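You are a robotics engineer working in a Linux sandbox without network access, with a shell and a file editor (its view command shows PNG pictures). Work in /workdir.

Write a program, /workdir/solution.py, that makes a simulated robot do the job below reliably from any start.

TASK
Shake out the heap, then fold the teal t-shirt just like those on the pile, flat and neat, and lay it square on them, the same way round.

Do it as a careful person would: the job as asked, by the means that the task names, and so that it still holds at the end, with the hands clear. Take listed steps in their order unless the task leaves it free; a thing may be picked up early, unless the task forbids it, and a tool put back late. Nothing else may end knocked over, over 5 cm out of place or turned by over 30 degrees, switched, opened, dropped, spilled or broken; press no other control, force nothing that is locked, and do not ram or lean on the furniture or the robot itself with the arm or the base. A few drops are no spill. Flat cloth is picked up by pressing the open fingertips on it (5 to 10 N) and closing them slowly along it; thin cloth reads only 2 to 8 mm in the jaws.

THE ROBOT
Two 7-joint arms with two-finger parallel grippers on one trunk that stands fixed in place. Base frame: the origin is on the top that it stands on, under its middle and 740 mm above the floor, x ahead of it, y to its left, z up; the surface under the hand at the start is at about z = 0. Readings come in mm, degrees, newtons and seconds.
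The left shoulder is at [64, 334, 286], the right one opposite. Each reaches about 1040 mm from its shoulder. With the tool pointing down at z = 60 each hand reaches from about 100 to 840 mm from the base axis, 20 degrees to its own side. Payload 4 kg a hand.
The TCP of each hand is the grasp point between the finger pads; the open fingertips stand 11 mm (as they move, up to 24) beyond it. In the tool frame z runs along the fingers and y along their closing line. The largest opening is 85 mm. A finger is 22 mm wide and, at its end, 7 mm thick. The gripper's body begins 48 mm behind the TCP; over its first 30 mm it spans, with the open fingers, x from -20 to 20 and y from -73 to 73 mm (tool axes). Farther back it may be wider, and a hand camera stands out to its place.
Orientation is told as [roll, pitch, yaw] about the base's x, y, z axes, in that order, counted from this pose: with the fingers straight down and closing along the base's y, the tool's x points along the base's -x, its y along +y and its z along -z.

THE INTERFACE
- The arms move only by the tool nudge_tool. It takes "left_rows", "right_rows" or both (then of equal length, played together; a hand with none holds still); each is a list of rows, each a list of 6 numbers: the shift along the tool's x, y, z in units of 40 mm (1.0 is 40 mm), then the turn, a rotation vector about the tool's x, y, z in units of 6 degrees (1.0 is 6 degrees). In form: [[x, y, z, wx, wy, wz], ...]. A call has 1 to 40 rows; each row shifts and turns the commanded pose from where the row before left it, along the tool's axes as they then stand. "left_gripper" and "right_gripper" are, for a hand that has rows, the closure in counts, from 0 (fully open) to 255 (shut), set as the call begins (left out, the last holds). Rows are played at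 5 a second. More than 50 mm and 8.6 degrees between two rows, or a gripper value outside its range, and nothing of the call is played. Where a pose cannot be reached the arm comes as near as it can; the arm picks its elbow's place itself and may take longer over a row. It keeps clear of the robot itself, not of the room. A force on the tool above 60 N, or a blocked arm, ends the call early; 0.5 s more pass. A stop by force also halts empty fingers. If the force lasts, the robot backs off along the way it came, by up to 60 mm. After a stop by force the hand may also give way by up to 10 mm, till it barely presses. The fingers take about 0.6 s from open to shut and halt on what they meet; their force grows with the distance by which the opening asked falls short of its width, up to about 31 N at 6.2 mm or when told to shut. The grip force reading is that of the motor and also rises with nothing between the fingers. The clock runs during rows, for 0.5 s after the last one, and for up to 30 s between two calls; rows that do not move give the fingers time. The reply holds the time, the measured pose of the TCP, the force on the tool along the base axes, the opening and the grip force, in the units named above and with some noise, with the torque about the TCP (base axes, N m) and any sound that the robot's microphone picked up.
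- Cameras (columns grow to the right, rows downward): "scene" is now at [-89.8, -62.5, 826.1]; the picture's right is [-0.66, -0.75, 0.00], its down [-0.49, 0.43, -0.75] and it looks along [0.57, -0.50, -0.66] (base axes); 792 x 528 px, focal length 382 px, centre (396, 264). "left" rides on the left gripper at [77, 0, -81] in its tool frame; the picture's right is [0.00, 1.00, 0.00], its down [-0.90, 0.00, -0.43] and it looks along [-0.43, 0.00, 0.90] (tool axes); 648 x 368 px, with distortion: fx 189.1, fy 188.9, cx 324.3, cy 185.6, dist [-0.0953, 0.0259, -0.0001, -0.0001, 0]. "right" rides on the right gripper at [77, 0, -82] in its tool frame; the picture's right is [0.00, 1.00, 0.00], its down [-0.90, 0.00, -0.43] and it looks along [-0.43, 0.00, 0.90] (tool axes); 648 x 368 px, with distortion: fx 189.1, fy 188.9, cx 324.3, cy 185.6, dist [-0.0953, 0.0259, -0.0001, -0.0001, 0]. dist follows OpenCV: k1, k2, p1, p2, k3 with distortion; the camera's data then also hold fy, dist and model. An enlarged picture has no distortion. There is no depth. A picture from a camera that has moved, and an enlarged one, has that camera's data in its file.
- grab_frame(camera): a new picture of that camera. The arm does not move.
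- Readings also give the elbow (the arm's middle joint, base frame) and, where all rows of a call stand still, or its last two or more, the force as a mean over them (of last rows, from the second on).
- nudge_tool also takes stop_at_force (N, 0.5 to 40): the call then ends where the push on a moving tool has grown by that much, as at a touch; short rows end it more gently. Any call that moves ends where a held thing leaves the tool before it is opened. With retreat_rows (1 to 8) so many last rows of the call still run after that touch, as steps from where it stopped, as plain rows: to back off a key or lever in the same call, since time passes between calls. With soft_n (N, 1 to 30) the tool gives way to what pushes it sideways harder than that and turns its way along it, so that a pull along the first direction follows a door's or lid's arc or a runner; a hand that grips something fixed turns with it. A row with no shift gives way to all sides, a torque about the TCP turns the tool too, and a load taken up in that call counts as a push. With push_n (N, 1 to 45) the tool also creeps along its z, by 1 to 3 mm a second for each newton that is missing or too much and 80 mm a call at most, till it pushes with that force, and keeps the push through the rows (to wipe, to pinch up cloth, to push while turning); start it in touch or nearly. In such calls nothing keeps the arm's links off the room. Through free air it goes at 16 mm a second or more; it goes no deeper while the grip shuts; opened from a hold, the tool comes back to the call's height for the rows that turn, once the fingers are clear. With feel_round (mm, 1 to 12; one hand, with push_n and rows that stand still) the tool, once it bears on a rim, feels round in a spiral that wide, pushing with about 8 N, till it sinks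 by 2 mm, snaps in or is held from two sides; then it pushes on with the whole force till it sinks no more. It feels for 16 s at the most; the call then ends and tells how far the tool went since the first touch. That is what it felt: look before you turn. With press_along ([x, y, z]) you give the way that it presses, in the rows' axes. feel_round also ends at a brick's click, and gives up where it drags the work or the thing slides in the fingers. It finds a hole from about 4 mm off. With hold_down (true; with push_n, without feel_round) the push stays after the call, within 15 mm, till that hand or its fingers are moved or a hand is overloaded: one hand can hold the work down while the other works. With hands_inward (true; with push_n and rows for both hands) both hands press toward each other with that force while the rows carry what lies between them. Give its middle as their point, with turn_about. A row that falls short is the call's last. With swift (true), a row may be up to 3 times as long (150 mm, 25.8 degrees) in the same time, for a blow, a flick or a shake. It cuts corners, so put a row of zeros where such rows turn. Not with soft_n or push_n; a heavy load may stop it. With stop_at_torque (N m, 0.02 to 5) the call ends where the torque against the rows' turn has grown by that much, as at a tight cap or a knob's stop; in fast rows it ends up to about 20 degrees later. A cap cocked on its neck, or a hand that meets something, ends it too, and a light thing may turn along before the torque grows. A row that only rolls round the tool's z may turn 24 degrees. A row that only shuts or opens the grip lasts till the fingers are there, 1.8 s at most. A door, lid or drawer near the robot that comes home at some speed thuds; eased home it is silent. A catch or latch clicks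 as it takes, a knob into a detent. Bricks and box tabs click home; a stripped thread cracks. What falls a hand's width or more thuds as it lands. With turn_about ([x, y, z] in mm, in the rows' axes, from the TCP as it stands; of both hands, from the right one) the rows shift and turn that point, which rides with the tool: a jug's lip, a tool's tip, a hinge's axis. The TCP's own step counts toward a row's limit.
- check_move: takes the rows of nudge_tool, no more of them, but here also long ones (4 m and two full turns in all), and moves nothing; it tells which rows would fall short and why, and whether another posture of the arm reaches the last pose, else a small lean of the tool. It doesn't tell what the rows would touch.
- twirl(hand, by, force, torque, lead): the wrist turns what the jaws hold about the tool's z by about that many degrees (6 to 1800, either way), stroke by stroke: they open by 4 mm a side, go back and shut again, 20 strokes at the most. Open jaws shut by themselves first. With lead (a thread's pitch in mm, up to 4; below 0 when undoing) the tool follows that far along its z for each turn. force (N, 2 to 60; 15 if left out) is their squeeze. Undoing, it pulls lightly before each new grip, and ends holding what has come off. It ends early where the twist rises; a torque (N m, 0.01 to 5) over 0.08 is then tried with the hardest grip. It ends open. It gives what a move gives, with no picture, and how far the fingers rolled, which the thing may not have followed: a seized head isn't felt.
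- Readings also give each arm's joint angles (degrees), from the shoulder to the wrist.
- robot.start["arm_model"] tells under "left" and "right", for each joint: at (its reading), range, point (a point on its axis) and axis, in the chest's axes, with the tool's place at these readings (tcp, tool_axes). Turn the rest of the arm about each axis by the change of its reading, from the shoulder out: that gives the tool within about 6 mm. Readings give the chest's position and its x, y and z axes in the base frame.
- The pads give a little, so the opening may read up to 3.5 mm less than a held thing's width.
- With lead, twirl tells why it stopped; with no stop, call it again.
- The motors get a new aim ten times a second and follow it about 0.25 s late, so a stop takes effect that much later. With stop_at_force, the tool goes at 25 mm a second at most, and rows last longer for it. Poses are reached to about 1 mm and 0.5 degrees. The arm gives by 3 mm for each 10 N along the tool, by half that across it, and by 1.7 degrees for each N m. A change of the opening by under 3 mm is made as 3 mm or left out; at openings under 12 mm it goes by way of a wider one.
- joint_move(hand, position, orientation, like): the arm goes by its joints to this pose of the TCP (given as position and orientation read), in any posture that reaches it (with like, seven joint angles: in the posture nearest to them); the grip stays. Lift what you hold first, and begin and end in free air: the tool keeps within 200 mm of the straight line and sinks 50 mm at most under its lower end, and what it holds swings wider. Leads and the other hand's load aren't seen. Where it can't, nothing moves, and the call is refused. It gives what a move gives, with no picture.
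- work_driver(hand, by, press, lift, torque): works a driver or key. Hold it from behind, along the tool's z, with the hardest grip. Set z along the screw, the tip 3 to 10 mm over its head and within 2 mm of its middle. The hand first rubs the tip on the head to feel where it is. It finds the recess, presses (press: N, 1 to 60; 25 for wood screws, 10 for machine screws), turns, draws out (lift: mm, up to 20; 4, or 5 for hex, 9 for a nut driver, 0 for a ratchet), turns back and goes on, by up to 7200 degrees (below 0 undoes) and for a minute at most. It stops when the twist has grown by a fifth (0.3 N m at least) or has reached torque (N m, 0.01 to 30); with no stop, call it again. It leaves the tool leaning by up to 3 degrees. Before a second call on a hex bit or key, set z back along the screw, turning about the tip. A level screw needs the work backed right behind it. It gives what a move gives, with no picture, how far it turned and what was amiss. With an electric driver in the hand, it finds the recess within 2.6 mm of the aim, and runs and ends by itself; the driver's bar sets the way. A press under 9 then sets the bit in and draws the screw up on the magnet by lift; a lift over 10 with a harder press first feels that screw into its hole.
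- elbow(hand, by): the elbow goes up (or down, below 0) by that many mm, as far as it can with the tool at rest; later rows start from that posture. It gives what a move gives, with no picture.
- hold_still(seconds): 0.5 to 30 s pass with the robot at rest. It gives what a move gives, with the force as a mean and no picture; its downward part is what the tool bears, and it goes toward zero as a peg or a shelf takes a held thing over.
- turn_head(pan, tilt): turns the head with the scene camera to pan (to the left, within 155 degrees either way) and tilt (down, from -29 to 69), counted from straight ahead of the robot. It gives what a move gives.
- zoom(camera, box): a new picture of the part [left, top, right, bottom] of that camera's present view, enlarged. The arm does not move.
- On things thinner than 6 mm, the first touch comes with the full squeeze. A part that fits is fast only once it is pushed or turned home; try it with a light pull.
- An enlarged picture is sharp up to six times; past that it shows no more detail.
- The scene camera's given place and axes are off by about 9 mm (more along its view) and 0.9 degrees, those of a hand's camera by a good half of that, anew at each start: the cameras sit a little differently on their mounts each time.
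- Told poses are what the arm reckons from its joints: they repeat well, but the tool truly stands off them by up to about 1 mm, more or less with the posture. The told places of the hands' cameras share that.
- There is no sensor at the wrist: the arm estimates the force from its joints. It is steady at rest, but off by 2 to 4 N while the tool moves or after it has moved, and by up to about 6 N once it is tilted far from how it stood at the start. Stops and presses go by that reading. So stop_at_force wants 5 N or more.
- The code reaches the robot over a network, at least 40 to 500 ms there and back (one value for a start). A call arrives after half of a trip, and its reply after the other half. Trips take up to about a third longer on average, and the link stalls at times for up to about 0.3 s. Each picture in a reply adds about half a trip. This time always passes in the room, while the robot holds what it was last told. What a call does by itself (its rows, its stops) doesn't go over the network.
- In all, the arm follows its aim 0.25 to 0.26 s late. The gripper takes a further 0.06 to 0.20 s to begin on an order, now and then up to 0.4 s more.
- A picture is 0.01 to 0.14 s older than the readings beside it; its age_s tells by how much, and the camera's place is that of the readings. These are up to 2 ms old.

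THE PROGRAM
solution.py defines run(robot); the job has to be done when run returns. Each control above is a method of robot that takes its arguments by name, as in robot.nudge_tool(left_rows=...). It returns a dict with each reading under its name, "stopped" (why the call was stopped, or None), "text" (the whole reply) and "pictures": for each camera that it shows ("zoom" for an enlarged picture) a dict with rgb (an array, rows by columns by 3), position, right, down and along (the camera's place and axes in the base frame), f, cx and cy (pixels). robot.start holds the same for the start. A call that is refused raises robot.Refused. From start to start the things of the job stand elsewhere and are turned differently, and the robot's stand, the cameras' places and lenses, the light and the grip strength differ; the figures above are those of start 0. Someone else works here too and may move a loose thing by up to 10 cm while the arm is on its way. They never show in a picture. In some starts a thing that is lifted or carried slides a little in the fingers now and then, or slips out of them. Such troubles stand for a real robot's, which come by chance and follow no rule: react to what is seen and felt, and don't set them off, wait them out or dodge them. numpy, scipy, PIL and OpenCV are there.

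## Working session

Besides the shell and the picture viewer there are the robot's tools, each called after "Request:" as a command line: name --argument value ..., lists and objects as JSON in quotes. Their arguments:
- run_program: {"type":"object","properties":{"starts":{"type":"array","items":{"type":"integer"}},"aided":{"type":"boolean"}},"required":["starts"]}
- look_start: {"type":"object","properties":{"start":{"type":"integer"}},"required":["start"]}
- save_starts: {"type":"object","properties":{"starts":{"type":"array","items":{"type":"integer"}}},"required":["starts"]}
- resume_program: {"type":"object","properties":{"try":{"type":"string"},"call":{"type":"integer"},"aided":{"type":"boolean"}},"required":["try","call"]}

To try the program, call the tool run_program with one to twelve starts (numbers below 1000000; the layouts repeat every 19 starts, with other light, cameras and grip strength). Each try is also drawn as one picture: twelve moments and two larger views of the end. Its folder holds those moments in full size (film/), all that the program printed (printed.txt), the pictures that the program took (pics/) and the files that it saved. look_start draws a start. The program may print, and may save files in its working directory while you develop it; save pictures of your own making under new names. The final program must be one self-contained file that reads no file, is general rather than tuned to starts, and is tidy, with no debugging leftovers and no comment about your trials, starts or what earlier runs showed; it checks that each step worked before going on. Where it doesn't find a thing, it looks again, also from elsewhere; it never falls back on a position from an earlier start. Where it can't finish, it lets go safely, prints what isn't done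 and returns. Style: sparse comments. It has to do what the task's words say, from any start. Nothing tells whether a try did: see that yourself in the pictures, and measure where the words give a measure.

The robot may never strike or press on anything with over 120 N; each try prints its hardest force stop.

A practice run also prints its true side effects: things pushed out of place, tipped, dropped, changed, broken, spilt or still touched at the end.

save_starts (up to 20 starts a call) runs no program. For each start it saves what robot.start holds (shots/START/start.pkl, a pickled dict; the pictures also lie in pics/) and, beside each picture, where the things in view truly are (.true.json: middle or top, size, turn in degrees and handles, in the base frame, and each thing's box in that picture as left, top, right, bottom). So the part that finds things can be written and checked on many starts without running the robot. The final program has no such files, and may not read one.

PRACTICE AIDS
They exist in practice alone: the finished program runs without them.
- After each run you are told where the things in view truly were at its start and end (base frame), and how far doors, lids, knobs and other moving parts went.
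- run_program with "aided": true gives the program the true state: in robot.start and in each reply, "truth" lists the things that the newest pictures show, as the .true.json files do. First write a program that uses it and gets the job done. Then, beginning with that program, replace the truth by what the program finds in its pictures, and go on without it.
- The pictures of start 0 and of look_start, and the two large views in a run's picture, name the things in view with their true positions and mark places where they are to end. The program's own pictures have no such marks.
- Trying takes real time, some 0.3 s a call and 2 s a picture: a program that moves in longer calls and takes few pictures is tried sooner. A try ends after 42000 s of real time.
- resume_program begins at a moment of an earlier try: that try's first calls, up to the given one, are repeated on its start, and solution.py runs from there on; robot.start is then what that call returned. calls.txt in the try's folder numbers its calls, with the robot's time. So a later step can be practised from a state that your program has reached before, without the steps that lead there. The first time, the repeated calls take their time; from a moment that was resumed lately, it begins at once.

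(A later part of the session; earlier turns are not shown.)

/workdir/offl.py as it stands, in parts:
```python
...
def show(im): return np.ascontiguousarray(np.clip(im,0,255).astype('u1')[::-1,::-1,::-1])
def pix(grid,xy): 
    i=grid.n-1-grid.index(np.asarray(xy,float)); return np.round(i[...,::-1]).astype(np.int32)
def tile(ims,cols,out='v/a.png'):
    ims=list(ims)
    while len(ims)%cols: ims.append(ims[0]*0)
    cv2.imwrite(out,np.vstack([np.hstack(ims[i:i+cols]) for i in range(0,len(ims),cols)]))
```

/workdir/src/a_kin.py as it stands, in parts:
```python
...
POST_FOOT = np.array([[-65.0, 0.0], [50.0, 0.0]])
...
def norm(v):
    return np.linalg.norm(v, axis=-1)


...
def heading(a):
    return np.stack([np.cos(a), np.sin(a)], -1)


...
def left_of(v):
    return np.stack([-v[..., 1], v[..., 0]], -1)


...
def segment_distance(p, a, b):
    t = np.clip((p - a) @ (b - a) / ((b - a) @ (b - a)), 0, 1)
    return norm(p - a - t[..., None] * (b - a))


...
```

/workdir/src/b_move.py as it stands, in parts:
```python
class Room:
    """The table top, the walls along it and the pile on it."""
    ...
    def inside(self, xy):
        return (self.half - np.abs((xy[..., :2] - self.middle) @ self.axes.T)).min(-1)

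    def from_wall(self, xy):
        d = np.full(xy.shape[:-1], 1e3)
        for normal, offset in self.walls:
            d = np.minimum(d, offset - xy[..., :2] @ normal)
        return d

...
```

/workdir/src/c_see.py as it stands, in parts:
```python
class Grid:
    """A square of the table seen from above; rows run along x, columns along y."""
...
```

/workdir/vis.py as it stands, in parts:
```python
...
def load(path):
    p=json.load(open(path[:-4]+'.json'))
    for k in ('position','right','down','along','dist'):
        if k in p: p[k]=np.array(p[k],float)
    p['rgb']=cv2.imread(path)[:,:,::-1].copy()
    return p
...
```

```bash
cd /workdir && cat src/a_kin.py src/b_move.py
```

```text
import math

import cv2
import numpy as np
from scipy import ndimage, optimize
from scipy.spatial.transform import Rotation

HANDS = ("left", "right")
OTHER = {"left": "right", "right": "left"}
UP = np.array([0.0, 0.0, 1.0])
TOOL_DOWN = np.diag([-1.0, 1.0, -1.0])
POST = np.array([[0.0, 0.0, 0.0], [-160.0, 0.0, 760.0]])
HEAD = np.array([-160.0, 0.0, 830.0])
POST_FOOT = np.array([[-65.0, 0.0], [50.0, 0.0]])


class Failed(Exception):
    pass


def norm(v):
    return np.linalg.norm(v, axis=-1)


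def unit(v):
    v = np.asarray(v, float)
    return v / np.maximum(norm(v), 1e-9)[..., None]


def heading(a):
    return np.stack([np.cos(a), np.sin(a)], -1)


def bearing(v):
    return np.arctan2(v[..., 1], v[..., 0])


def left_of(v):
    return np.stack([-v[..., 1], v[..., 0]], -1)


def wrap(a):
    return (a + np.pi) % (2 * np.pi) - np.pi


def at(xy, z):
    xy = np.asarray(xy, float)[..., :2]
    return np.concatenate([xy, np.broadcast_to(z, xy.shape[:-1])[..., None]], -1)


def spin(axis, a):
    a = np.asarray(a, float)
    i, j = (axis + 1) % 3, (axis + 2) % 3
    R = np.zeros(a.shape + (3, 3))
    R[..., axis, axis] = 1
    R[..., i, i] = R[..., j, j] = np.cos(a)
    R[..., j, i] = np.sin(a)
    R[..., i, j] = -R[..., j, i]
    return R


def attitude(a):
    """Tool axes from (yaw, lean about the closing line, lean across it)."""
    a = np.asarray(a, float)
    return spin(2, a[..., 0]) @ spin(1, a[..., 1]) @ spin(0, a[..., 2]) @ TOOL_DOWN


def attitude_of(R):
    M = R @ TOOL_DOWN
    a = np.array([math.atan2(M[1, 0], M[0, 0]), -math.asin(np.clip(M[2, 0], -1, 1)), math.atan2(M[2, 1], M[2, 2])])
    return a


def rotvec(R):
    return Rotation.from_matrix(R.reshape(-1, 3, 3)).as_rotvec().reshape(R.shape[:-2] + (3,))


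def rotmat(w):
    return Rotation.from_rotvec(w.reshape(-1, 3)).as_matrix().reshape(w.shape[:-1] + (3, 3))


def segment_distance(p, a, b):
    t = np.clip((p - a) @ (b - a) / ((b - a) @ (b - a)), 0, 1)
    return norm(p - a - t[..., None] * (b - a))


class Arm:
    """Kinematics of one arm; every method takes batches."""

    LINK_BALLS = [(1, 3, 0.3, 55), (1, 3, 0.55, 50), (1, 3, 0.8, 55), (1, 3, 1.0, 72),
                  (3, 5, 0.35, 50), (3, 5, 0.7, 50), (3, 5, 1.0, 66)]
    TOOL_BALLS = [(0, 0, -230, 48), (0, 0, -165, 48), (55, 0, -160, 35), (0, 0, -105, 42), (77, 25, -88, 22),
                  (77, -25, -88, 22), (0, 42, -62, 24), (0, -42, -62, 24), (0, 0, -25, 20)]
    RADII = np.array([b[3] for b in LINK_BALLS + TOOL_BALLS], float)

    def __init__(self, model, chest):
        R, t, points, axes = np.eye(3), np.zeros(3), [], []
        for p, a, q in zip(np.array(model["point"]) + chest, unit(model["axis"]), np.radians(model["at"])):
            points.append(R @ p + t)
            axes.append(R @ a)
            back = rotmat(-q * a)
            t, R = t + R @ (p - back @ p), R @ back
        self.points = np.array(points)
        self.axis = np.abs(axes).argmax(1)
        self.sign = np.sign(np.array(axes)[range(7), self.axis])
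        self.tcp = R @ (np.array(model["tcp"]) + chest) + t
        self.axes = np.round(R @ np.array(model["tool_axes"]).T)
        self.low, self.high = np.radians(model["range"]).T
        self.shoulder = np.r_[self.points[0, :2], self.points[1, 2]]
        self.upper, self.fore = np.diff(self.points[[1, 3, 5], 2])
        self.hand = self.tcp[2] - self.points[5, 2]

    def forward(self, q):
        steps = np.diff(np.vstack([self.points, self.tcp]), axis=0)
        R = np.broadcast_to(np.eye(3), q.shape[:-1] + (3, 3))
        p = np.broadcast_to(self.points[0], q.shape[:-1] + (3,))
        joints, axes = [], []
        for i in range(7):
            joints.append(p)
            axes.append(R[..., self.axis[i]] * self.sign[i])
            R = R @ spin(self.axis[i], self.sign[i] * q[..., i])
            p = p + R @ steps[i]
        return p, R @ self.axes, np.stack(joints, -2), np.stack(axes, -2)

    def inverse(self, p, R, twist, flip=False, rounds=3):
        """Joint angles for a pose, with the third joint at twist, and by how much they miss it."""
        goal = p - self.hand * R[..., 2] - self.shoulder
        twist = np.broadcast_to(twist, goal.shape[:-1])
        aim = goal
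        for _ in range(rounds):
            bend = np.arccos(np.clip((norm(aim) ** 2 - self.upper ** 2 - self.fore ** 2) / (2 * self.upper * self.fore), -1, 1))
            a, b = self.fore * np.sin(bend) * np.cos(twist), self.fore * np.sin(bend) * np.sin(twist)
            r = np.sqrt(np.maximum(aim[..., 0] ** 2 + aim[..., 1] ** 2 - b * b, 0))
            lift = np.arctan2(r, aim[..., 2]) - np.arctan2(a, self.upper + self.fore * np.cos(bend))
            turn = wrap(bearing(aim) - np.arctan2(b, r))
            fore = spin(2, turn) @ spin(1, lift) @ spin(2, twist) @ spin(1, bend)
            M = np.swapaxes(fore, -1, -2) @ R @ self.axes.T
            side = np.where((M[..., 0, 2] < 0) != flip, -1.0, 1.0)
            q = np.stack([turn, lift, twist, bend, np.arctan2(side * M[..., 1, 2], side * M[..., 0, 2]),
                          side * np.arccos(np.clip(M[..., 2, 2], -1, 1)),
                          np.arctan2(side * M[..., 2, 1], -side * M[..., 2, 0])], -1) * self.sign
            miss = p - self.forward(q)[0]
            aim = aim + miss
        return q, norm(miss)

    def follow(self, q, p, R):
        """The joints' way along poses (..., n, 3): the robot takes the least joint motion."""
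        way, misses = [], []
        for k in range(p.shape[-2]):
            for _ in range(2):
                here, axes_now, joints, axes = self.forward(q)
                E = R[..., k, :, :] @ np.swapaxes(axes_now, -1, -2)
                turn = 0.5 * np.stack([E[..., 2, 1] - E[..., 1, 2], E[..., 0, 2] - E[..., 2, 0], E[..., 1, 0] - E[..., 0, 1]], -1)
                e = np.concatenate([(p[..., k, :] - here) / 400, turn], -1)
                J = np.concatenate([np.cross(axes, here[..., None, :] - joints) / 400, axes], -1)
                step = J @ np.linalg.solve(np.swapaxes(J, -1, -2) @ J + 1e-3 * np.eye(6), e[..., None])
                q = q + np.clip(step[..., 0], -0.5, 0.5)
            way.append(q)
            misses.append(400 * norm(e))
        return np.stack(way, -2), np.stack(misses, -1)

    def balls(self, q):
        p, R, joints, _ = self.forward(q)
        links = [joints[..., a, :] * (1 - t) + joints[..., b, :] * t for a, b, t, _ in self.LINK_BALLS]
        tool = p[..., None, :] + np.array(self.TOOL_BALLS, float)[:, :3] @ np.swapaxes(R, -1, -2)
        return np.concatenate([np.stack(links, -2), tool], -2)

    def slack(self, q):
        return np.degrees(np.minimum(q - self.low, self.high - q).min(-1))


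def gap_between(a, b):
    d = norm(a[..., :, None, :] - b[..., None, :, :]) - Arm.RADII[:, None] - Arm.RADII
    return d.min((-1, -2))


class Room:
    """The table top, the walls along it and the pile on it."""

    def __init__(self, middle, axes, half, walls):
        self.middle, self.axes, self.half, self.walls = middle, axes, half, walls
        self.pile = None

    def inside(self, xy):
        return (self.half - np.abs((xy[..., :2] - self.middle) @ self.axes.T)).min(-1)

    def from_wall(self, xy):
        d = np.full(xy.shape[:-1], 1e3)
        for normal, offset in self.walls:
            d = np.minimum(d, offset - xy[..., :2] @ normal)
        return d

    def from_pile(self, xy):
        if self.pile is None:
            return np.full(xy.shape[:-1], 1e3)
        d = np.abs(self.pile.local(xy[..., :2])) - self.pile.size / 2
        return norm(np.maximum(d, 0)) + np.minimum(d.max(-1), 0)


FINGER_TIP = 24.0
FINGER_HALF = 11.0


def tcp_for(tip, R):
    """TCP that puts the shut fingertips at tip, whose z is that of their lowest corner."""
    return tip - FINGER_TIP * R[..., 2] + FINGER_HALF * np.abs(R[..., 2, 0])[..., None] * UP


def tip_of(p, R):
    return p + FINGER_TIP * R[..., 2] - FINGER_HALF * np.abs(R[..., 2, 0])[..., None] * UP


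class Key:
    """A point of a stroke. Ranges are in degrees; turn counts from the key before, None keeps the lean."""

    def __init__(self, tip, turn=0, lean=None, roll=None):
        self.tip = np.asarray(tip, float)
        self.ranges = [None if r is None else np.radians(r if isinstance(r, tuple) else (r, r)) for r in (turn, lean, roll)]


class Stroke:
    """Fingertip points with their attitudes, and the joints' way through them."""

    def __init__(self, tips, angles, way, cost, fault):
        self.tips, self.angles, self.way, self.cost, self.fault = tips, angles, way, cost, fault


def spread_out(values, counts):
    """Values (..., k, d) at the keys, in counts[i] even steps from key i to key i + 1."""
    s = np.concatenate([[0.0]] + [i + np.arange(1, n + 1) / n for i, n in enumerate(counts)])
    i = np.minimum(s.astype(int), max(len(counts) - 1, 0))
    f = (s - i)[:, None]
    return values[..., i, :] * (1 - f) + values[..., np.minimum(i + 1, len(counts)), :] * f


class Planner:
    def __init__(self, start):
        chest = np.array(start["chest position"], float)
        self.arms = {h: Arm(start["arm_model"][h], chest) for h in HANDS}
        self.room = None
        self.rng = np.random.default_rng(0)

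    def clearance(self, hand, balls):
        r = Arm.RADII
        free = [(segment_distance(balls, *POST) - r - 45).min(-1), (norm(balls - HEAD) - r - 130).min(-1)]
        for h, arm in self.arms.items():
            first = 4 if h == hand else 0
            free.append((segment_distance(balls, at(arm.shoulder, 0), arm.shoulder) - r - 62)[..., first:].min(-1))
        own = norm(balls[..., 7:, None, :] - balls[..., None, :3, :]) - r[7:, None] - r[:3]
        free.append(own.min((-1, -2)))
        if self.room:
            floor = np.where(self.room.from_pile(balls) < r, 45.0, 0.0)
            above = np.maximum(balls[..., 2] - floor, -self.room.inside(balls)) - r
            free += [above[..., :-1].min(-1), (self.room.from_wall(balls) - r - 12).min(-1)]
        return np.min(free, 0)

    def judge(self, hand, way, miss, others=None):
        """Fault (0 if the way can be gone) and discomfort of joint ways (..., n, 7)."""
        arm = self.arms[hand]
        balls = arm.balls(way)
        slack, free = arm.slack(way), self.clearance(hand, balls)
        if others is not None:
            free = np.minimum(free, gap_between(balls, others) - 10)
        straight = np.degrees(np.abs(way[..., 3]))
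        jump = np.degrees(np.abs(np.diff(way, axis=-2, prepend=way[..., :1, :])).max(-1))
        fault = (np.maximum(1.5 - slack, 0) + np.maximum(-free, 0) / 4 + np.maximum(miss - 12, 0) / 4
                 + np.maximum(14 - straight, 0) / 2 + np.maximum(jump - 40, 0) / 4).max(-1)
        tight = ((np.maximum(10 - slack, 0) / 10) ** 2 + (np.maximum(30 - free, 0) / 30) ** 2
                 + (np.maximum(32 - straight, 0) / 20) ** 2).max(-1)
        return fault, tight

    def stroke(self, hand, keys, begin=None, counts=None, others=None, rounds=4, size=160):
        """Best attitudes for the keys. With begin (joints, attitude) the first key is where the hand is."""
        arm = self.arms[hand]
        tips = np.array([k.tip for k in keys])
        if counts is None:
            counts = step_counts(tips)
        free = [(i, j) for i, k in enumerate(keys) for j, r in enumerate(k.ranges) if r is not None and not (begin and i == 0)]
        best, x, flips = None, self.rng.uniform(0, 1, (size, len(free) + 1)), self.rng.random((size, 2)) < (0.5, 0.15)
        x[: size // 3] = 0.5 + (x[: size // 3] - 0.5) * 0.3
        for turn in range(rounds):
            angles = np.zeros((size, len(keys), 3))
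            sign = np.where(flips[:, 0] & (begin is None), -1.0, 1.0)
            for i, k in enumerate(keys):
                angles[:, i] = angles[:, i - 1] if i else (begin[1] if begin else 0.0)
                for j, r in enumerate(k.ranges):
                    if (i, j) in free:
                        value = r[0] + (r[1] - r[0]) * x[:, free.index((i, j))]
                        angles[:, i, j] = sign * value if j else angles[:, i, 0] + value + (np.pi * (sign < 0) if i == 0 else 0)
            R = attitude(spread_out(angles, counts))
            p = tcp_for(spread_out(tips, counts), R)
            twist = (x[:, -1] - 0.5) * np.radians(140)
            if begin:
                q, short = np.tile(begin[0], (size, 1)), 0.0
            else:
                q, short = arm.inverse(p[:, 0], R[:, 0], twist, flips[:, 1])
            way, miss = arm.follow(q, p, R)
            skip = 1 if begin and way.shape[1] > 1 else 0
            fault, tight = self.judge(hand, way[:, skip:], miss[:, skip:], others if others is None or others.ndim < 3 else others[skip:])
            fault = fault + np.maximum(short - 2, 0) / 4
            cost = (10 * fault + 3 * (fault > 0) + tight + (angles[..., 1:] ** 2).sum(-1).mean(-1)
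                    + 0.15 * np.abs(np.diff(angles, axis=1)).sum((-1, -2)) + 0.3 * (way[..., 2] ** 2).max(-1) + 0.1 * (way[..., 4] ** 2).max(-1))
            order = np.argsort(cost)[: size // 10]
            i = order[0]
            if best is None or cost[i] < best.cost:
                best = Stroke(tips, angles[i], way[i], cost[i], fault[i])
            pick = self.rng.choice(order, size)
            x, flips = np.clip(x[pick] + self.rng.normal(0, 0.16 * 0.6 ** turn, x.shape), 0, 1), flips[pick]
        return best

    def route(self, hand, q, goal, others, floor):
        """Tool poses that lead from joints q to those of goal through free air, and the joints' way."""
        arm, best = self.arms[hand], None
        ends = arm.forward(np.stack([q, goal]))[0]
        for size, spread in ((1, 0.0), (60, 0.35), (150, 0.8)):
            via = (q + goal) / 2 + self.rng.normal(0, spread, (size, 7)) * (1, 0.7, 0.6, 0.8, 0.6, 0.8, 0.5)
            via = np.clip(via, arm.low + 0.1, arm.high - 0.1)
            s = np.linspace(0, 1, 41)[:, None]
            joints = q + s * (goal - q) + np.sin(np.pi * s) * (via - (q + goal) / 2)[:, None]
            p, R = arm.forward(joints)[:2]
            way, miss = arm.follow(joints[:, 0], p, R)
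            fault, tight = self.judge(hand, way[:, 3:], miss[:, 3:], others)
            lowest = np.minimum(floor, np.min([e[2] + 0.7 * norm(p - e) for e in ends], 0) - 3)
            fault = fault + np.maximum(lowest - p[..., 2], 0).max(-1) / 4
            cost = 10 * fault + 3 * (fault > 0) + tight + 0.3 * norm(np.diff(way, axis=1)).sum(-1) + 0.5 * norm(way[:, -1] - goal)
            i = cost.argmin()
            if best is None or cost[i] < best[0]:
                best = cost[i], fault[i], p[i], R[i], way[i]
            if best[1] == 0 and tight[i] < 1:
                break
        return best[1:]


def step_counts(*tip_lists):
    return np.max([np.ceil(norm(np.diff(t, axis=0)) / 45).astype(int).clip(3) for t in tip_lists], 0)


class Rig:
    """The robot, with the poses that its hands were last told."""

    def __init__(self, robot):
        self.robot = robot
        self.plan = Planner(robot.start)
        self.now = robot.start
        self.told = {h: self.pose(h) for h in HANDS}

    def pose(self, hand):
        return np.array(self.now[hand + "_position"], float), attitude(np.radians(self.now[hand + "_orientation"])[::-1])

    def joints(self, hand):
        return np.radians(self.now[hand + "_joint angles"])

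    def tip(self, hand):
        return tip_of(*self.told[hand])

    def opening(self, hand):
        return self.now[hand + "_opening"]

    def force(self, hand):
        return np.array(self.now[hand + "_contact_force"], float)

    def balls(self, hand):
        return self.plan.arms[hand].balls(self.joints(hand))

    def begin(self, hand):
        return self.joints(hand), attitude_of(self.told[hand][1])

    def call(self, name, **arguments):
        reply = getattr(self.robot, name)(**arguments)
        if "left_position" in reply:
            self.now = reply
        return reply

    def rows(self, hand, p, R):
        p, R = np.vstack([self.told[hand][0], p]), np.concatenate([self.told[hand][1][None], R])
        back = np.swapaxes(R[:-1], -1, -2)
        return np.hstack([(back @ np.diff(p, axis=0)[..., None])[..., 0] / 40, np.degrees(rotvec(back @ R[1:])) / 6])

    def play(self, poses, jaws=None, **options):
        """Plays poses (per hand, one a row). True if all were reached."""
        total = len(next(iter(poses.values()))[0])
        for i in range(0, total, 40):
            part = {h: (p[i:i + 40], R[i:i + 40]) for h, (p, R) in poses.items()}
            arguments = {h + "_rows": self.rows(h, *part[h]).round(5).tolist() for h in part}
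            if jaws is not None:
                arguments.update({h + "_gripper": int(np.clip(round(255 - jaws * 3), 0, 255)) for h in part})
            reached = not self.call("nudge_tool", **arguments, **options)["stopped"]
            for h, (p, R) in part.items():
                here, axes = self.pose(h)
                off = norm(here - p[-1]) > 8 or norm(rotvec(axes.T @ R[-1])) > 0.07
                reached = reached and not off
                self.told[h] = (p[-1], R[-1])
            if not reached:
                self.told.update({h: self.pose(h) for h in part})
                return False
        return True

    def sweep(self, ways, speed=230.0, swift=False, **options):
        """Goes through finely spaced poses, with the hands in step."""
        limit = 3 if swift else 1
        times = np.max([np.maximum(norm(np.diff(p, axis=0)) / min(speed / 5, 47 * limit),
                                   np.degrees(norm(rotvec(np.swapaxes(R[:-1], -1, -2) @ R[1:]))) / (8 * limit))
                        for p, R in ways.values()], 0)
        times = np.r_[0, np.cumsum(times + 1e-6)]
        n = int(np.ceil(times[-1]))
        s = np.interp(np.arange(1, n + 1) / n * times[-1], times, np.arange(len(times)))
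        i = np.minimum(s.astype(int), len(times) - 2)
        f = (s - i)[:, None]
        poses = {h: (p[i] * (1 - f) + p[i + 1] * f, R[i] @ rotmat(f * rotvec(np.swapaxes(R[i], -1, -2) @ R[i + 1])))
                 for h, (p, R) in ways.items()}
        return self.play(poses, **({"swift": True} if swift else {}), **options)

    def glide(self, goals, **options):
        """Leads the fingertips through points; goals holds per hand the points and their attitudes (or None)."""
        ways = {}
        for h, (tips, angles) in goals.items():
            tips, first = np.atleast_2d(tips), attitude_of(self.told[h][1])
            angles = np.tile(first, (len(tips), 1)) if angles is None else np.atleast_2d(angles)
            first[0] = angles[0, 0] + wrap(first[0] - angles[0, 0])
            counts = [10] * len(tips)
            R = attitude(spread_out(np.vstack([first, angles]), counts))
            ways[h] = tcp_for(spread_out(np.vstack([self.tip(h), tips]), counts), R), R
        return self.sweep(ways, **options)

    def rest(self, hands, rows=1, **options):
        return self.play({h: (np.tile(self.told[h][0], (rows, 1)), np.tile(self.told[h][1], (rows, 1, 1))) for h in hands}, **options)

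    def travel(self, hand, goal, floor=130.0, jaws=None):
        """Takes a hand through free air to the posture goal."""
        arm = self.plan.arms[hand]
        target, axes = arm.forward(goal)[:2]
        for _ in range(3):
            fault, p, R, _ = self.plan.route(hand, self.joints(hand), goal, self.balls(OTHER[hand]), floor)
            if fault > 0.5:
                return False
            fade = np.linspace(1, 0, len(p))[:, None]
            p = p + fade * (self.told[hand][0] - p[0])
            if self.sweep({hand: (p, R)}, jaws=jaws):
                break
        else:
            return False
        if np.degrees(np.abs(self.joints(hand) - goal).max()) > 12:
            try:
                self.call("joint_move", hand=hand, position=target.tolist(), like=np.degrees(goal).tolist(),
                          orientation=np.degrees(attitude_of(axes))[::-1].tolist())
                self.told[hand] = self.pose(hand)
            except self.robot.Refused:
                pass
        return True
```

```bash
cd /workdir && cat src/c_see.py dbg.py exp.py offl.py sheet.py
```

```text
class Grid:
    """A square of the table seen from above; rows run along x, columns along y."""

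    def __init__(self, middle, reach, cell):
        self.cell, self.origin = cell, np.asarray(middle, float)[:2] - reach
        self.n = int(2 * reach / cell)
        self.xy = self.origin + cell * np.moveaxis(np.indices((self.n, self.n)), 0, -1)

    def index(self, xy):
        return (xy[..., :2] - self.origin) / self.cell

    def read(self, image, xy, outside=None):
        mode = {"mode": "nearest"} if outside is None else {"cval": outside}
        return ndimage.map_coordinates(image, np.moveaxis(self.index(xy), -1, 0).reshape(2, -1), order=1, **mode).reshape(xy.shape[:-1])

    def outline(self, mask):
        curves = cv2.findContours(mask.astype(np.uint8), cv2.RETR_EXTERNAL, cv2.CHAIN_APPROX_NONE)[0]
        return self.origin + self.cell * max(curves, key=len)[:, 0, ::-1]

    def depth(self, mask):
        """Distance from the mask's edge, negative outside."""
        inside, outside = ndimage.distance_transform_edt(mask), ndimage.distance_transform_edt(~mask)
        return self.cell * np.where(mask, inside - 0.5, 0.5 - outside)


class View:
    """A picture with its camera's place, corrected by the error of that camera's mount."""

    def __init__(self, picture, camera, mounts, balls):
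        self.picture, self.camera, self.mounts, self.balls = picture, camera, mounts, balls
        self.rgb = np.ascontiguousarray(picture["rgb"]).astype(np.float32)
        self.lens = np.array([picture["f"], picture.get("fy", picture["f"])]), np.array([picture["cx"], picture["cy"]]) - 0.5

    def frame(self, error=None):
        error = self.mounts[self.camera] if error is None else error
        axes = unit([self.picture[k] for k in ("right", "down", "along")]).T
        return np.array(self.picture["position"], float) + axes @ error[:3], axes @ rotmat(error[3:])

    def project(self, points):
        eye, axes = self.frame()
        d = (points - eye) @ axes
        uv = d[..., :2] / np.maximum(d[..., 2:], 1e-3)
        if self.picture.get("dist") is not None:
            r2 = np.minimum((uv ** 2).sum(-1, keepdims=True), 9)
            uv = uv * (1 + self.picture["dist"][0] * r2 + self.picture["dist"][1] * r2 ** 2)
        return uv * self.lens[0] + self.lens[1]

    def seen(self, points):
        """Which of the points are in the picture and not behind the robot."""
        uv, eye = self.project(points), self.frame()[0]
        shown = ((uv > 2) & (uv < np.array(self.rgb.shape[1::-1]) - 3)).all(-1)
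        far = norm(points - eye)
        rays = (points - eye) / far[..., None]
        for ball in self.balls:
            d = norm(ball[:3] - eye)
            if d > ball[3]:
                along = rays @ (ball[:3] - eye)
                shown &= (along < math.sqrt(d * d - ball[3] ** 2)) | (along > far + ball[3])
        return shown

    def top(self, grid, z=0.0):
        """The picture as it would look on a plane at height z, and where that is seen."""
        points = at(grid.xy, z)
        uv = self.project(points).astype(np.float32)
        coarse = self.seen(points[::2, ::2]).astype(np.uint8)
        seen = cv2.erode(coarse.repeat(2, 0).repeat(2, 1)[:grid.n, :grid.n], np.ones((3, 3))) > 0
        return cv2.remap(self.rgb, uv[..., 0], uv[..., 1], cv2.INTER_LINEAR), seen


def tints(rgb):
    """Log ratios of green and of blue to red."""
    v = np.log(cv2.GaussianBlur(rgb, (0, 0), 0.7) + 4)
    return v[..., 1:] - v[..., :1]


def wood_tint(tint, where):
    sample = tint[where]
    warm = sample[sample[:, 1] <= np.percentile(sample[:, 1], 50)]
    return np.median(warm, 0)


def is_wood(tint, wood):
    return (np.abs(tint - wood) < (0.15, 0.22)).all(-1)


def is_teal(tint, wood):
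    t = tint - wood
    return (t[..., 0] > 0.6) & (t[..., 1] > 0.9) & (t[..., 1] > t[..., 0] + 0.08)


def find_table(views):
    """The table under the robot as a Room; a side beyond which no floor boards show is a wall."""
    grid = Grid((0, 0), 1250, 6.0)
    tops = [v.top(grid) for v in views]
    near = norm(grid.xy) < 330
    shades = [tints(rgb) for rgb, _ in tops]
    wood = wood_tint(np.array(shades), np.array([seen & near for _, seen in tops]))
    votes = sum(seen * np.where(is_wood(t, wood), 1.0, np.where(is_teal(t, wood), 0.0, -1.0)) for t, (_, seen) in zip(shades, tops))
    known = votes != 0
    points, votes = grid.xy[known], np.sign(votes[known])

    def fit(angle):
        axes = np.array([heading(angle), left_of(heading(angle))])
        local, ends = points @ axes.T, np.array([[-200.0, 200.0]] * 2)
        bins = np.arange(-1800, 1801, 3)
        for k in (0, 1, 0, 1):
            band = (local[:, 1 - k] > ends[1 - k, 0]) & (local[:, 1 - k] < ends[1 - k, 1])
            total = np.r_[0, np.cumsum(np.histogram(local[band, k], bins, weights=votes[band])[0])]
            low, high = np.where(bins < 0, total, np.inf).argmin(), np.where(bins > 0, total, -np.inf).argmax()
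            ends[k] = bins[low], bins[high]
        return total[high] - total[low], angle, axes, ends

    best = max((fit(a) for a in np.radians(np.arange(0, 90, 3))), key=lambda f: f[0])
    _, _, axes, ends = max((fit(best[1] + a) for a in np.radians(np.arange(-2.5, 2.6, 0.25))), key=lambda f: f[0])
    if np.diff(ends).min() < 450:
        raise Failed("the table top was not found")
    local, sides = grid.xy @ axes.T, []
    for k, end in np.ndindex(2, 2):
        beyond = (local[..., k] - ends[k, end]) * (2 * end - 1)
        strip = (beyond > 50) & (beyond < 250) & (local[..., 1 - k] > ends[1 - k, 0]) & (local[..., 1 - k] < ends[1 - k, 1])
        grain = []
        for rgb, seen in tops:
            grey = np.log(rgb.mean(-1) + 4)
            grain.append(np.abs(cv2.GaussianBlur(grey, (0, 0), 0.7) - cv2.GaussianBlur(grey, (0, 0), 2.5))[strip & seen])
        grain = np.concatenate(grain)
        sides.append((np.median(grain) if len(grain) > 200 else 0.0, axes[k] * (2 * end - 1), abs(ends[k, end])))
    boards = max(s[0] for s in sides)
    return Room(ends.mean(1) @ axes, axes, np.diff(ends)[:, 0] / 2, [s[1:] for s in sides if s[0] < 0.35 * boards])


def grain_matches(a, b, grid):
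    """Places where the grain of two top views agrees: point in a, point in b, weight matrix."""
    found, half, reach = [], 24, 20
    for i in range(half + reach, grid.n - half - reach, 30):
        for j in range(half + reach, grid.n - half - reach, 30):
            patch = np.s_[i - half:i + half + 1, j - half:j + half + 1]
            if a[1][patch].mean() < 0.9 or b[1][patch].mean() < 0.9:
                continue
            window = b[0][i - half - reach:i + half + reach + 1, j - half - reach:j + half + reach + 1]
            fit = cv2.matchTemplate(window, a[0][patch], cv2.TM_CCOEFF_NORMED)
            u, v = np.unravel_index(fit.argmax(), fit.shape)
            if fit[u, v] < 0.55 or min(u, v) < 2 or max(u, v) > 2 * reach - 2:
                continue
            du, dv = np.mgrid[-2:3, -2:3].reshape(2, -1)
            c = np.linalg.lstsq(np.stack([du * du / 2, du * dv, dv * dv / 2, du, dv, 1 + 0 * du], 1), fit[u + du, v + dv], rcond=None)[0]
            bend, ways = np.linalg.eigh(-np.array([[c[0], c[1]], [c[1], c[2]]]))
            bend = np.maximum(bend - 0.004, 1e-5)
            shift = np.array([u, v]) - reach + np.clip(ways @ (ways.T @ c[3:5] / (bend + 0.004)), -1, 1)
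            found.append((grid.xy[i, j], grid.xy[i, j] + grid.cell * shift, np.sqrt(bend / 0.1)[:, None] * ways.T))
    return found


def calibrate(views, room, mounts):
    """Finds the cameras' mount errors by making the table's grain agree between the views."""
    grid, names = Grid((200, 0), 750, 2.0), sorted(mounts)
    inside = room.inside(grid.xy) > 20
    spread = np.array([np.r_[[6.0] * 3, [0.011] * 3] * (1 if n == "scene" else 0.6) for n in names])
    for _ in range(2):
        tops = []
        for v in views:
            rgb, seen = v.top(grid)
            tint, good = tints(rgb), seen & inside
            if good.any():
                good &= cv2.erode(cv2.medianBlur(is_wood(tint, wood_tint(tint, good)).astype(np.uint8), 5), np.ones((9, 9))) > 0
            grey = np.log(rgb.mean(-1) + 4)
            tops.append(((cv2.GaussianBlur(grey, (0, 0), 1.0) - cv2.GaussianBlur(grey, (0, 0), 5.0)) * good, good))
        pairs = []
        for a, b in zip(*np.triu_indices(len(views), 1)):
            found = grain_matches(tops[a], tops[b], grid)
            if len(found) >= 4:
                ends = [(views[k], (at([f[side] for f in found], 0) - views[k].frame()[0]) @ views[k].frame()[1]) for side, k in enumerate((a, b))]
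                pairs.append((ends, np.array([f[2] for f in found])))
        if not pairs:
            return

        def misfit(x):
            errors, out = dict(zip(names, x.reshape(-1, 6) * spread)), [x]
            for ends, weight in pairs:
                hits = []
                for view, rays in ends:
                    eye, axes = view.frame(errors[view.camera])
                    rays = rays @ axes.T
                    hits.append(eye[:2] - eye[2] * rays[:, :2] / rays[:, 2:])
                out.append((weight @ (hits[0] - hits[1])[..., None]).ravel())
            return np.concatenate(out)

        x = (np.array([mounts[n] for n in names]) / spread).ravel()
        for loss in ("soft_l1", "cauchy"):
            x = optimize.least_squares(misfit, x, loss=loss, f_scale=1.0, max_nfev=25).x
        mounts.update(zip(names, x.reshape(-1, 6) * spread))


FINGER_BALLS = np.array([(0, s * y, z, r) for s in (-1, 1) for y, z, r in ((45, 0, 19), (50, -25, 24), (55, -50, 27), (20, 8, 19), (22, -20, 24), (15, -55, 36))], float)


def robot_balls(arms, joints, camera):
    """Balls (x, y, z, radius) that cover the robot, as it may hide the table from a camera."""
    balls = [np.r_[POST[0] + t * (POST[1] - POST[0]), 32] for t in np.linspace(0, 0.8, 18)]
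    balls += [np.r_[x, 0, 10, 42] for x in (-55, -15, 25, 50)]
    for h, arm in arms.items():
        p, R, points, _ = arm.forward(joints[h])
        balls += [np.r_[arm.shoulder[:2], z, 58] for z in np.linspace(0, 230, 7)]
        for a, b, r0, r1 in ((1, 3, 76, 76), (3, 5, 70, 66)):
            balls += [np.r_[points[a] * (1 - t) + points[b] * t, r0 * (1 - t) + r1 * t] for t in np.linspace(0, 1, 9)]
        if camera != h:
            balls += [np.r_[p + R @ b[:3], b[3] + 14] for b in np.array(Arm.TOOL_BALLS, float)]
        balls += [np.r_[p + R @ b[:3], b[3]] for b in FINGER_BALLS]
    return np.array(balls)

import pickle, time, sys
np.set_printoptions(precision=1,suppress=True,linewidth=170)
T0=time.time()
def project0(p,P):
    d=np.asarray(P,float)-p['position']; z=d@p['along']
    zz=np.maximum(z,1e-3)
    x=(d@p['right'])/zz; y=(d@p['down'])/zz
    return np.stack([p['cx']+p['f']*x, p['cy']+p.get('fy',p['f'])*y],-1), z
class Dbg:
    def __init__(s,rig): s.g=rig; s.truth=rig.robot.start.get('truth'); s.n=0
    def shot(s,c='scene'):
        r=s.g.robot.grab_frame(camera=c); s.truth=r.get('truth',s.truth); return r['pictures'][c]
    def aim(s,P):
        d=np.array(P,float)-[-160,0,830]
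        s.g.call('turn_head',pan=float(np.degrees(np.arctan2(d[1],d[0]))),tilt=float(np.clip(np.degrees(np.arctan2(-d[2],np.hypot(d[0],d[1])-80)),-29,69)))
    def zoom(s,p,P,rad,c='scene'):
        uv,z=project0(p,P); k=p['f']*rad/z; h,w=p['rgb'].shape[:2]
        r=s.g.robot.zoom(camera=c,box=[int(max(0,uv[0]-k*1.5)),int(max(0,uv[1]-k)),int(min(w,uv[0]+k*1.5)),int(min(h,uv[1]+k))]); s.truth=r.get('truth',s.truth)
        return r['pictures']['zoom']
    def say(s,t,*hs):
        g=s.g
        for h in hs or HANDS: print(t,h[0],'t',g.now['time_s'],'real %.0f'%(time.time()-T0),tip_of(*g.pose(h)),'F',g.force(h),'open',g.opening(h),'q',np.degrees(g.joints(h)).round(),flush=True)
    def shirt(s):
        t=[t for t in s.truth if t['name']=='teal t-shirt'][0]
        return np.array(t['own_corners']+[t['neck']]),np.array(t['centre']),t['lies_open']
def reach(g,h,keys,jaws=45,others=True):
    st=g.plan.stroke(h,keys,others=g.balls(OTHER[h]) if others else None)
    print('plan',h,'cost %.2f fault %.2f'%(st.cost,st.fault),np.degrees(st.angles).round().tolist())
    ok=g.travel(h,st.way[0],jaws=jaws)
    if not ok: print('travel failed')
    return st
def carry(g,goals,**kw):
    sts={}
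    ks={h:[Key(g.tip(h))]+k for h,k in goals.items()}
    counts=step_counts(*[np.array([k.tip for k in K]) for K in ks.values()])
    for h,K in ks.items():
        o=OTHER[h]
        oth=g.plan.arms[o].balls(sts[o].way) if o in sts else (None if o in ks else g.balls(o))
        st=sts[h]=g.plan.stroke(h,K,begin=g.begin(h),counts=counts,others=oth)
        if st.fault>0: print('carry',h,'cost %.2f fault %.2f'%(st.cost,st.fault),np.degrees(st.angles).round().tolist())
    ok=g.glide({h:(st.tips[1:],st.angles[1:]) for h,st in sts.items()},**kw)
    if not ok: print('carry short',g.now['stopped'])
    return sts
def room16(): return Room(np.array([-235.,-30]),np.eye(2),np.array([725.,405]),[(np.array([0,-1.]),440)])
_LOG=open('log.txt','w')
_print=print
def print(*a,**k):
    k.pop('flush',None); _print(*a,file=_LOG,flush=True,**k)
def room10():
    ax=np.array([[.707,-.707],[.707,.707]]); return Room(np.array([-45.,65])@ax,ax,np.array([725.,405]),[(-ax[1],345)])
def shut(g,hands,jaws=0,n=3):
    P={}
    for h in hands:
        p,R=g.told[h]; P[h]=(p+np.outer(np.arange(1,n+1)*0.5,UP),np.tile(R,(n,1,1)))
    g.play(P,jaws=jaws)
ANY=dict(turn=(-150,150),lean=(-85,85),roll=(-60,60))
_model=None
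def resumed(robot):
    if 'arm_model' not in robot.start:
        print('start keys',list(robot.start))
        r=robot.hold_still(seconds=0.5)
        s=pickle.load(open('/workdir/shots/0/start.pkl','rb'))
        robot.start=dict(r,arm_model=s['arm_model'])
def park(g,L=(420,400,400),R=(420,-560,400)):
    for h,p in (('right',R),('left',L)):
        reach(g,h,[Key(p,turn=(-180,180),lean=(-30,30)),Key(np.array(p)-[0,0,20])])
F=dict(turn=(-30,30),lean=(-85,85),roll=(-60,60))
def room_of(i): return Room(*pickle.load(open('/workdir/rooms.pkl','rb'))[i%19])
def run(robot):
    resumed(robot)
    g=Rig(robot); d=Dbg(g); g.plan.room=room_of(10)
    d.shot(); C,mid,_=d.shirt()
    e=unit((C[1]-C[0])[:2]); n=left_of(e); n*=np.sign(n@(mid-C[0])[:2])
    pts={'left':C[1][:2]-e*16+n*14,'right':C[0][:2]+e*16+n*14}
    yaw=np.degrees(bearing(n))
    for h in HANDS: reach(g,h,[Key(at(pts[h],130),turn=yaw,lean=(-30,30)),Key(at(pts[h],0))],jaws=30)
    g.glide({h:(at(pts[h],0),None) for h in HANDS}); shut(g,HANDS); d.say('shut')
    W=278; y0=-130
    S=(('left',1),('right',-1))
    carry(g,{h:[Key(at(pts[h],100)),Key([600,y0+s*W/2,440],**F),Key([690,y0+s*W/2,430],**F),Key([620,y0+s*W/2,370],**F),Key([450,y0+s*W/2,190],**F),Key([340,y0+s*W/2,50],**F),Key([260,y0+s*W/2,8],**F)] for h,s in S},speed=280); d.say('laid')
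    shut(g,HANDS,45)
    g.glide({h:(g.tip(h)+[0,0,120],None) for h in HANDS}); d.say('off')
    park(g,R=(520,-500,400))
    p=d.shot(); d.zoom(p,[470,-130,0],230); print(d.shirt())
    g.call('hold_still',seconds=1); d.say('still','right')
import glob,json,pickle,time,os
for f in sorted(glob.glob('/workdir/src/[a-y]_*.py')): exec(compile(open(f).read(),f,'exec'))
np.set_printoptions(precision=1,suppress=True,linewidth=170)
def loadpic(path):
    p=json.load(open(path[:-4]+'.json')); p['rgb']=cv2.imread(path)[:,:,::-1].copy(); return p
def startof(i): return pickle.load(open(f'/workdir/shots/{i%19}/start.pkl','rb'))
def show(im): return np.ascontiguousarray(np.clip(im,0,255).astype('u1')[::-1,::-1,::-1])
def pix(grid,xy): 
    i=grid.n-1-grid.index(np.asarray(xy,float)); return np.round(i[...,::-1]).astype(np.int32)
def tile(ims,cols,out='v/a.png'):
    ims=list(ims)
    while len(ims)%cols: ims.append(ims[0]*0)
    cv2.imwrite(out,np.vstack([np.hstack(ims[i:i+cols]) for i in range(0,len(ims),cols)]))
import sys,glob,cv2,numpy as np,os
def sheet(files,cols=3,w=600,out='v/a.png'):
    ims=[]
    h=int(w*2/3)
    for f in files:
        im=cv2.imread(f); k=min(w/im.shape[1],h/im.shape[0])
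        im=cv2.resize(im,None,fx=k,fy=k,interpolation=cv2.INTER_AREA)
        c=np.zeros((h,w,3),'u1'); c[:im.shape[0],:im.shape[1]]=im[:h,:w]
        cv2.putText(c,os.path.basename(f)[:-4],(4,16),0,0.55,(0,255,255),1); ims.append(c)
    while len(ims)%cols: ims.append(ims[0]*0)
    cv2.imwrite(out,np.vstack([np.hstack(ims[i:i+cols]) for i in range(0,len(ims),cols)]))
if __name__=='__main__':
    cols,w=int(sys.argv[1]),int(sys.argv[2]); sheet(sys.argv[3:],cols,w)
```

```bash
cd /workdir && ls runs/012_start48 runs/012_start48/pics && cat runs/012_start48/log.txt && tail -20 runs/012_start48/calls.txt | cut -c1-200
```

```text
runs/012_start48:
calls.txt
film
film.png
log.txt
pics
printed.txt
solution.py

runs/012_start48/pics:
042_scene.json
042_scene.png
062_scene.json
062_scene.png
063_zoom.json
063_zoom.png
plan left cost 0.00 fault 0.00 [[161.0, 0.0, 0.0], [161.0, 0.0, 0.0]]
plan right cost 0.00 fault 0.00 [[341.0, -0.0, 0.0], [341.0, -0.0, 0.0]]
shut l t 81.0 real 87 [528.9 -72.    2. ] F [-1.6  0.8  2.2] open 3.1 q [ 41.  58.   0.  66.  -0.  56. -22.]
shut r t 81.0 real 87 [ 441.3 -336.7    2.4] F [2.2 1.7 1.3] open 3.7 q [ -6.  37.  -7. 119.   9.  24. 154.]
carry right cost 13.32 fault 0.90 [[-18.0, 0.0, -0.0], [-18.0, 0.0, -0.0], [-19.0, -13.0, 3.0], [-19.0, -38.0, -2.0], [-30.0, -2.0, 1.0], [-40.0, 51.0, 8.0], [-29.0, 33.0, -25.0], [-10.0, 66.0, -25.0]]
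laid l t 89.8 real 182 [259.1   9.2   9.7] F [0.7 1.  2. ] open 2.8 q [ 65.  36.   4. 119.   4.  26. -65.]
laid r t 89.8 real 182 [ 260.6 -267.3    7.2] F [ 2.7  0.1 -3.1] open 3.1 q [  7.  72. -17.  86.  10.  93. 157.]
off l t 92.5 real 202 [259.5   9.5 130.5] F [-0.8  1.6  0.1] open 45.0 q [ 65.  21.   4. 112.   4.  47. -64.]
off r t 92.5 real 202 [ 259.1 -268.2  129. ] F [ 2.6 -0.1 -4.4] open 45.6 q [  5.  57. -19.  91.   6. 102. 156.]
plan right cost 0.00 fault 0.00 [[168.0, -0.0, 0.0], [168.0, -0.0, 0.0]]
plan left cost 0.00 fault 0.00 [[170.0, 0.0, 0.0], [170.0, 0.0, 0.0]]
(array([[ 270., -273.,   13.],
       [ 278.,    3.,   10.],
       [ 548.,   74.,    1.],
       [ 487., -328.,    6.],
       [ 615., -173.,    5.]]), array([ 419., -148.,    6.]), 0.82)
still r t 108.9 real 215 [ 519.6 -500.2  400.2] F [-1.2  0.3 -3.3] open 45.6 q [-20.  26.   1.  51.  -1. 104.   8.]
28 59.8 s grab_frame
29 59.9 s zoom
30 63.4 s hold_still
31 63.5 s grab_frame
32 67.2 s nudge_tool
33 68.6 s joint_move
34 72.0 s nudge_tool
35 73.9 s joint_move
36 75.0 s nudge_tool
37 81.0 s nudge_tool
38 89.8 s nudge_tool
39 91.4 s nudge_tool
40 92.5 s nudge_tool
41 98.4 s nudge_tool
42 100.9 s joint_move
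43 104.7 s nudge_tool
44 107.2 s joint_move
45 107.2 s grab_frame
46 107.3 s zoom
47 108.9 s hold_still
```

View /workdir/start0/pics/000_scene.png

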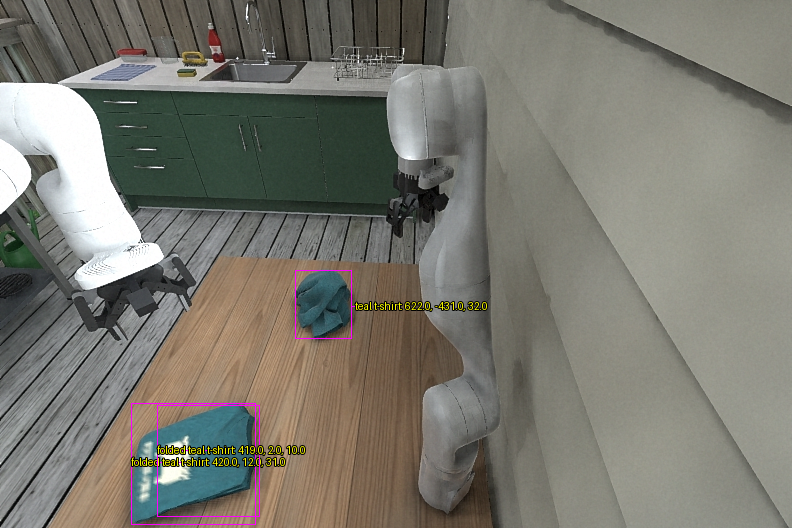

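View /workdir/runs/012_start48/pics/063_zoom.png

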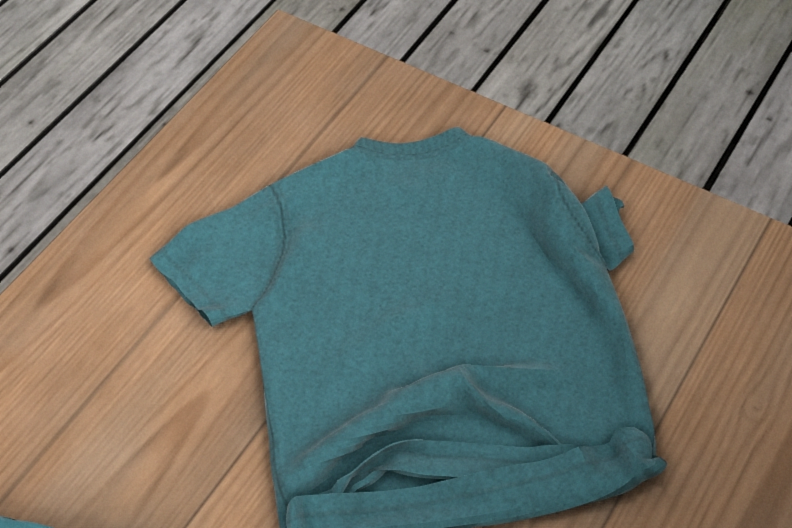

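```bash
cd /workdir && cat > t2.py <<'E'
from offl import *
rooms=pickle.load(open('rooms.pkl','rb'))
ims=[]
for i in range(19):
    g=Grid((100,0),1000,5.0)
    r=Room(*rooms[i])
    im=np.zeros((g.n,g.n,3))+40
    im[r.inside(g.xy)>0]=(170,130,90)
    im[r.from_wall(g.xy)<0]=(120,120,120)
    for s in (1,-1):
        d=norm(g.xy-(60,330*s))
        im[(abs(d-245)<3)|(abs(d-734)<3)]=(255,255,255) if s>0 else (255,255,0)
        im[d<55]=(230,230,230)
    im[segment_distance(g.xy,*POST_FOOT)<40]=(0,0,0)
    im=show(im)
    T=json.load(open(glob.glob(f'runs/00[45]_start{i}/pics/*true.json')[0])) if glob.glob(f'runs/00[45]_start{i}/pics/*true.json') else None
    seen={}
    for f in glob.glob(f'shots/{i}/pics/*true.json'):
        for t in json.load(open(f)):
            seen[(t['name'],t.get('centre',[0,0,0])[2])]=t
    for t in seen.values():
        if 'folded' in t['name']:
            c=np.array(t['centre'][:2]); a=heading(np.radians(t['yaw'])); b=left_of(a)
            P=np.array([c+a*114*s+b*95*u for s,u in((1,1),(1,-1),(-1,-1),(-1,1))])
            cv2.polylines(im,[pix(g,P)],True,(200,200,0),1); cv2.circle(im,tuple(pix(g,c-a*100).tolist()),4,(0,0,255),-1)
        elif 't-shirt' in t['name']:
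            cv2.circle(im,tuple(pix(g,t['centre'][:2]).tolist()),22,(160,160,0),-1)
    cv2.putText(im,str(i),(5,25),0,0.9,(0,255,255),2)
    ims.append(cv2.resize(im,(320,320),interpolation=cv2.INTER_AREA))
tile(ims,5)
E
python3 t2.py; cat shots/0/pics/*scene.true.json | head -60
```

```text
{"time_s": 0.0, "things": [{"name": "teal t-shirt", "centre": [622.0, -431.0, 32.0], "corners": [[734.0, -440.0, 4.0], [534.0, -338.0, 9.0], [513.0, -425.0, 2.0], [724.0, -496.0, 4.0]], "top_z": 112.0, "own_corners": [[693.0, -396.0, 1.0], [629.0, -431.0, 1.0], [540.0, -356.0, 1.0], [701.0, -481.0, 1.0]], "lies_open": 0.2, "neck": [535.0, -439.0, 5.0], "box": [295, 270, 351, 338]}, {"name": "folded teal t-shirt", "centre": [420.0, 12.0, 31.0], "size": [189.0, 229.0, 21.0], "yaw": 159.0, "tilt": 0, "foot_top_z": [21.0, 42.0], "box": [131, 403, 255, 524]}, {"name": "folded teal t-shirt", "centre": [419.0, 2.0, 10.0], "size": [189.0, 229.0, 21.0], "yaw": 157.0, "tilt": 0, "foot_top_z": [-2.0, 22.0], "box": [157, 405, 259, 516]}]}Traceback (most recent call last):
  File "/workdir/t2.py", line 20, in <module>
    seen[(t['name'],t.get('centre',[0,0,0])[2])]=t
          ~^^^^^^^^
TypeError: string indices must be integers, not 'str'
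```

```bash
cd /workdir && sed -i "s/for t in json.load(open(f)):/for t in json.load(open(f))['things']:/; s#glob.glob(f'shots/{i}/pics/\*true.json')#glob.glob(f'shots/{i}/pics/*true.json')+glob.glob(f'runs/00[45]_start{i}/pics/*true.json')#" t2.py && python3 t2.py; ls runs/004_start1/pics runs/004_start1; head -c 1500 runs/004_start1/printed.txt
```

```text
runs/004_start1:
calls.txt
film
film.png
pics
printed.txt
solution.py

runs/004_start1/pics:
000_left.json
000_left.png
000_right.json
000_right.png
000_scene.json
000_scene.png
002_scene.json
002_scene.png
004_scene.json
004_scene.png
006_scene.json
006_scene.png
008_scene.json
008_scene.png
```

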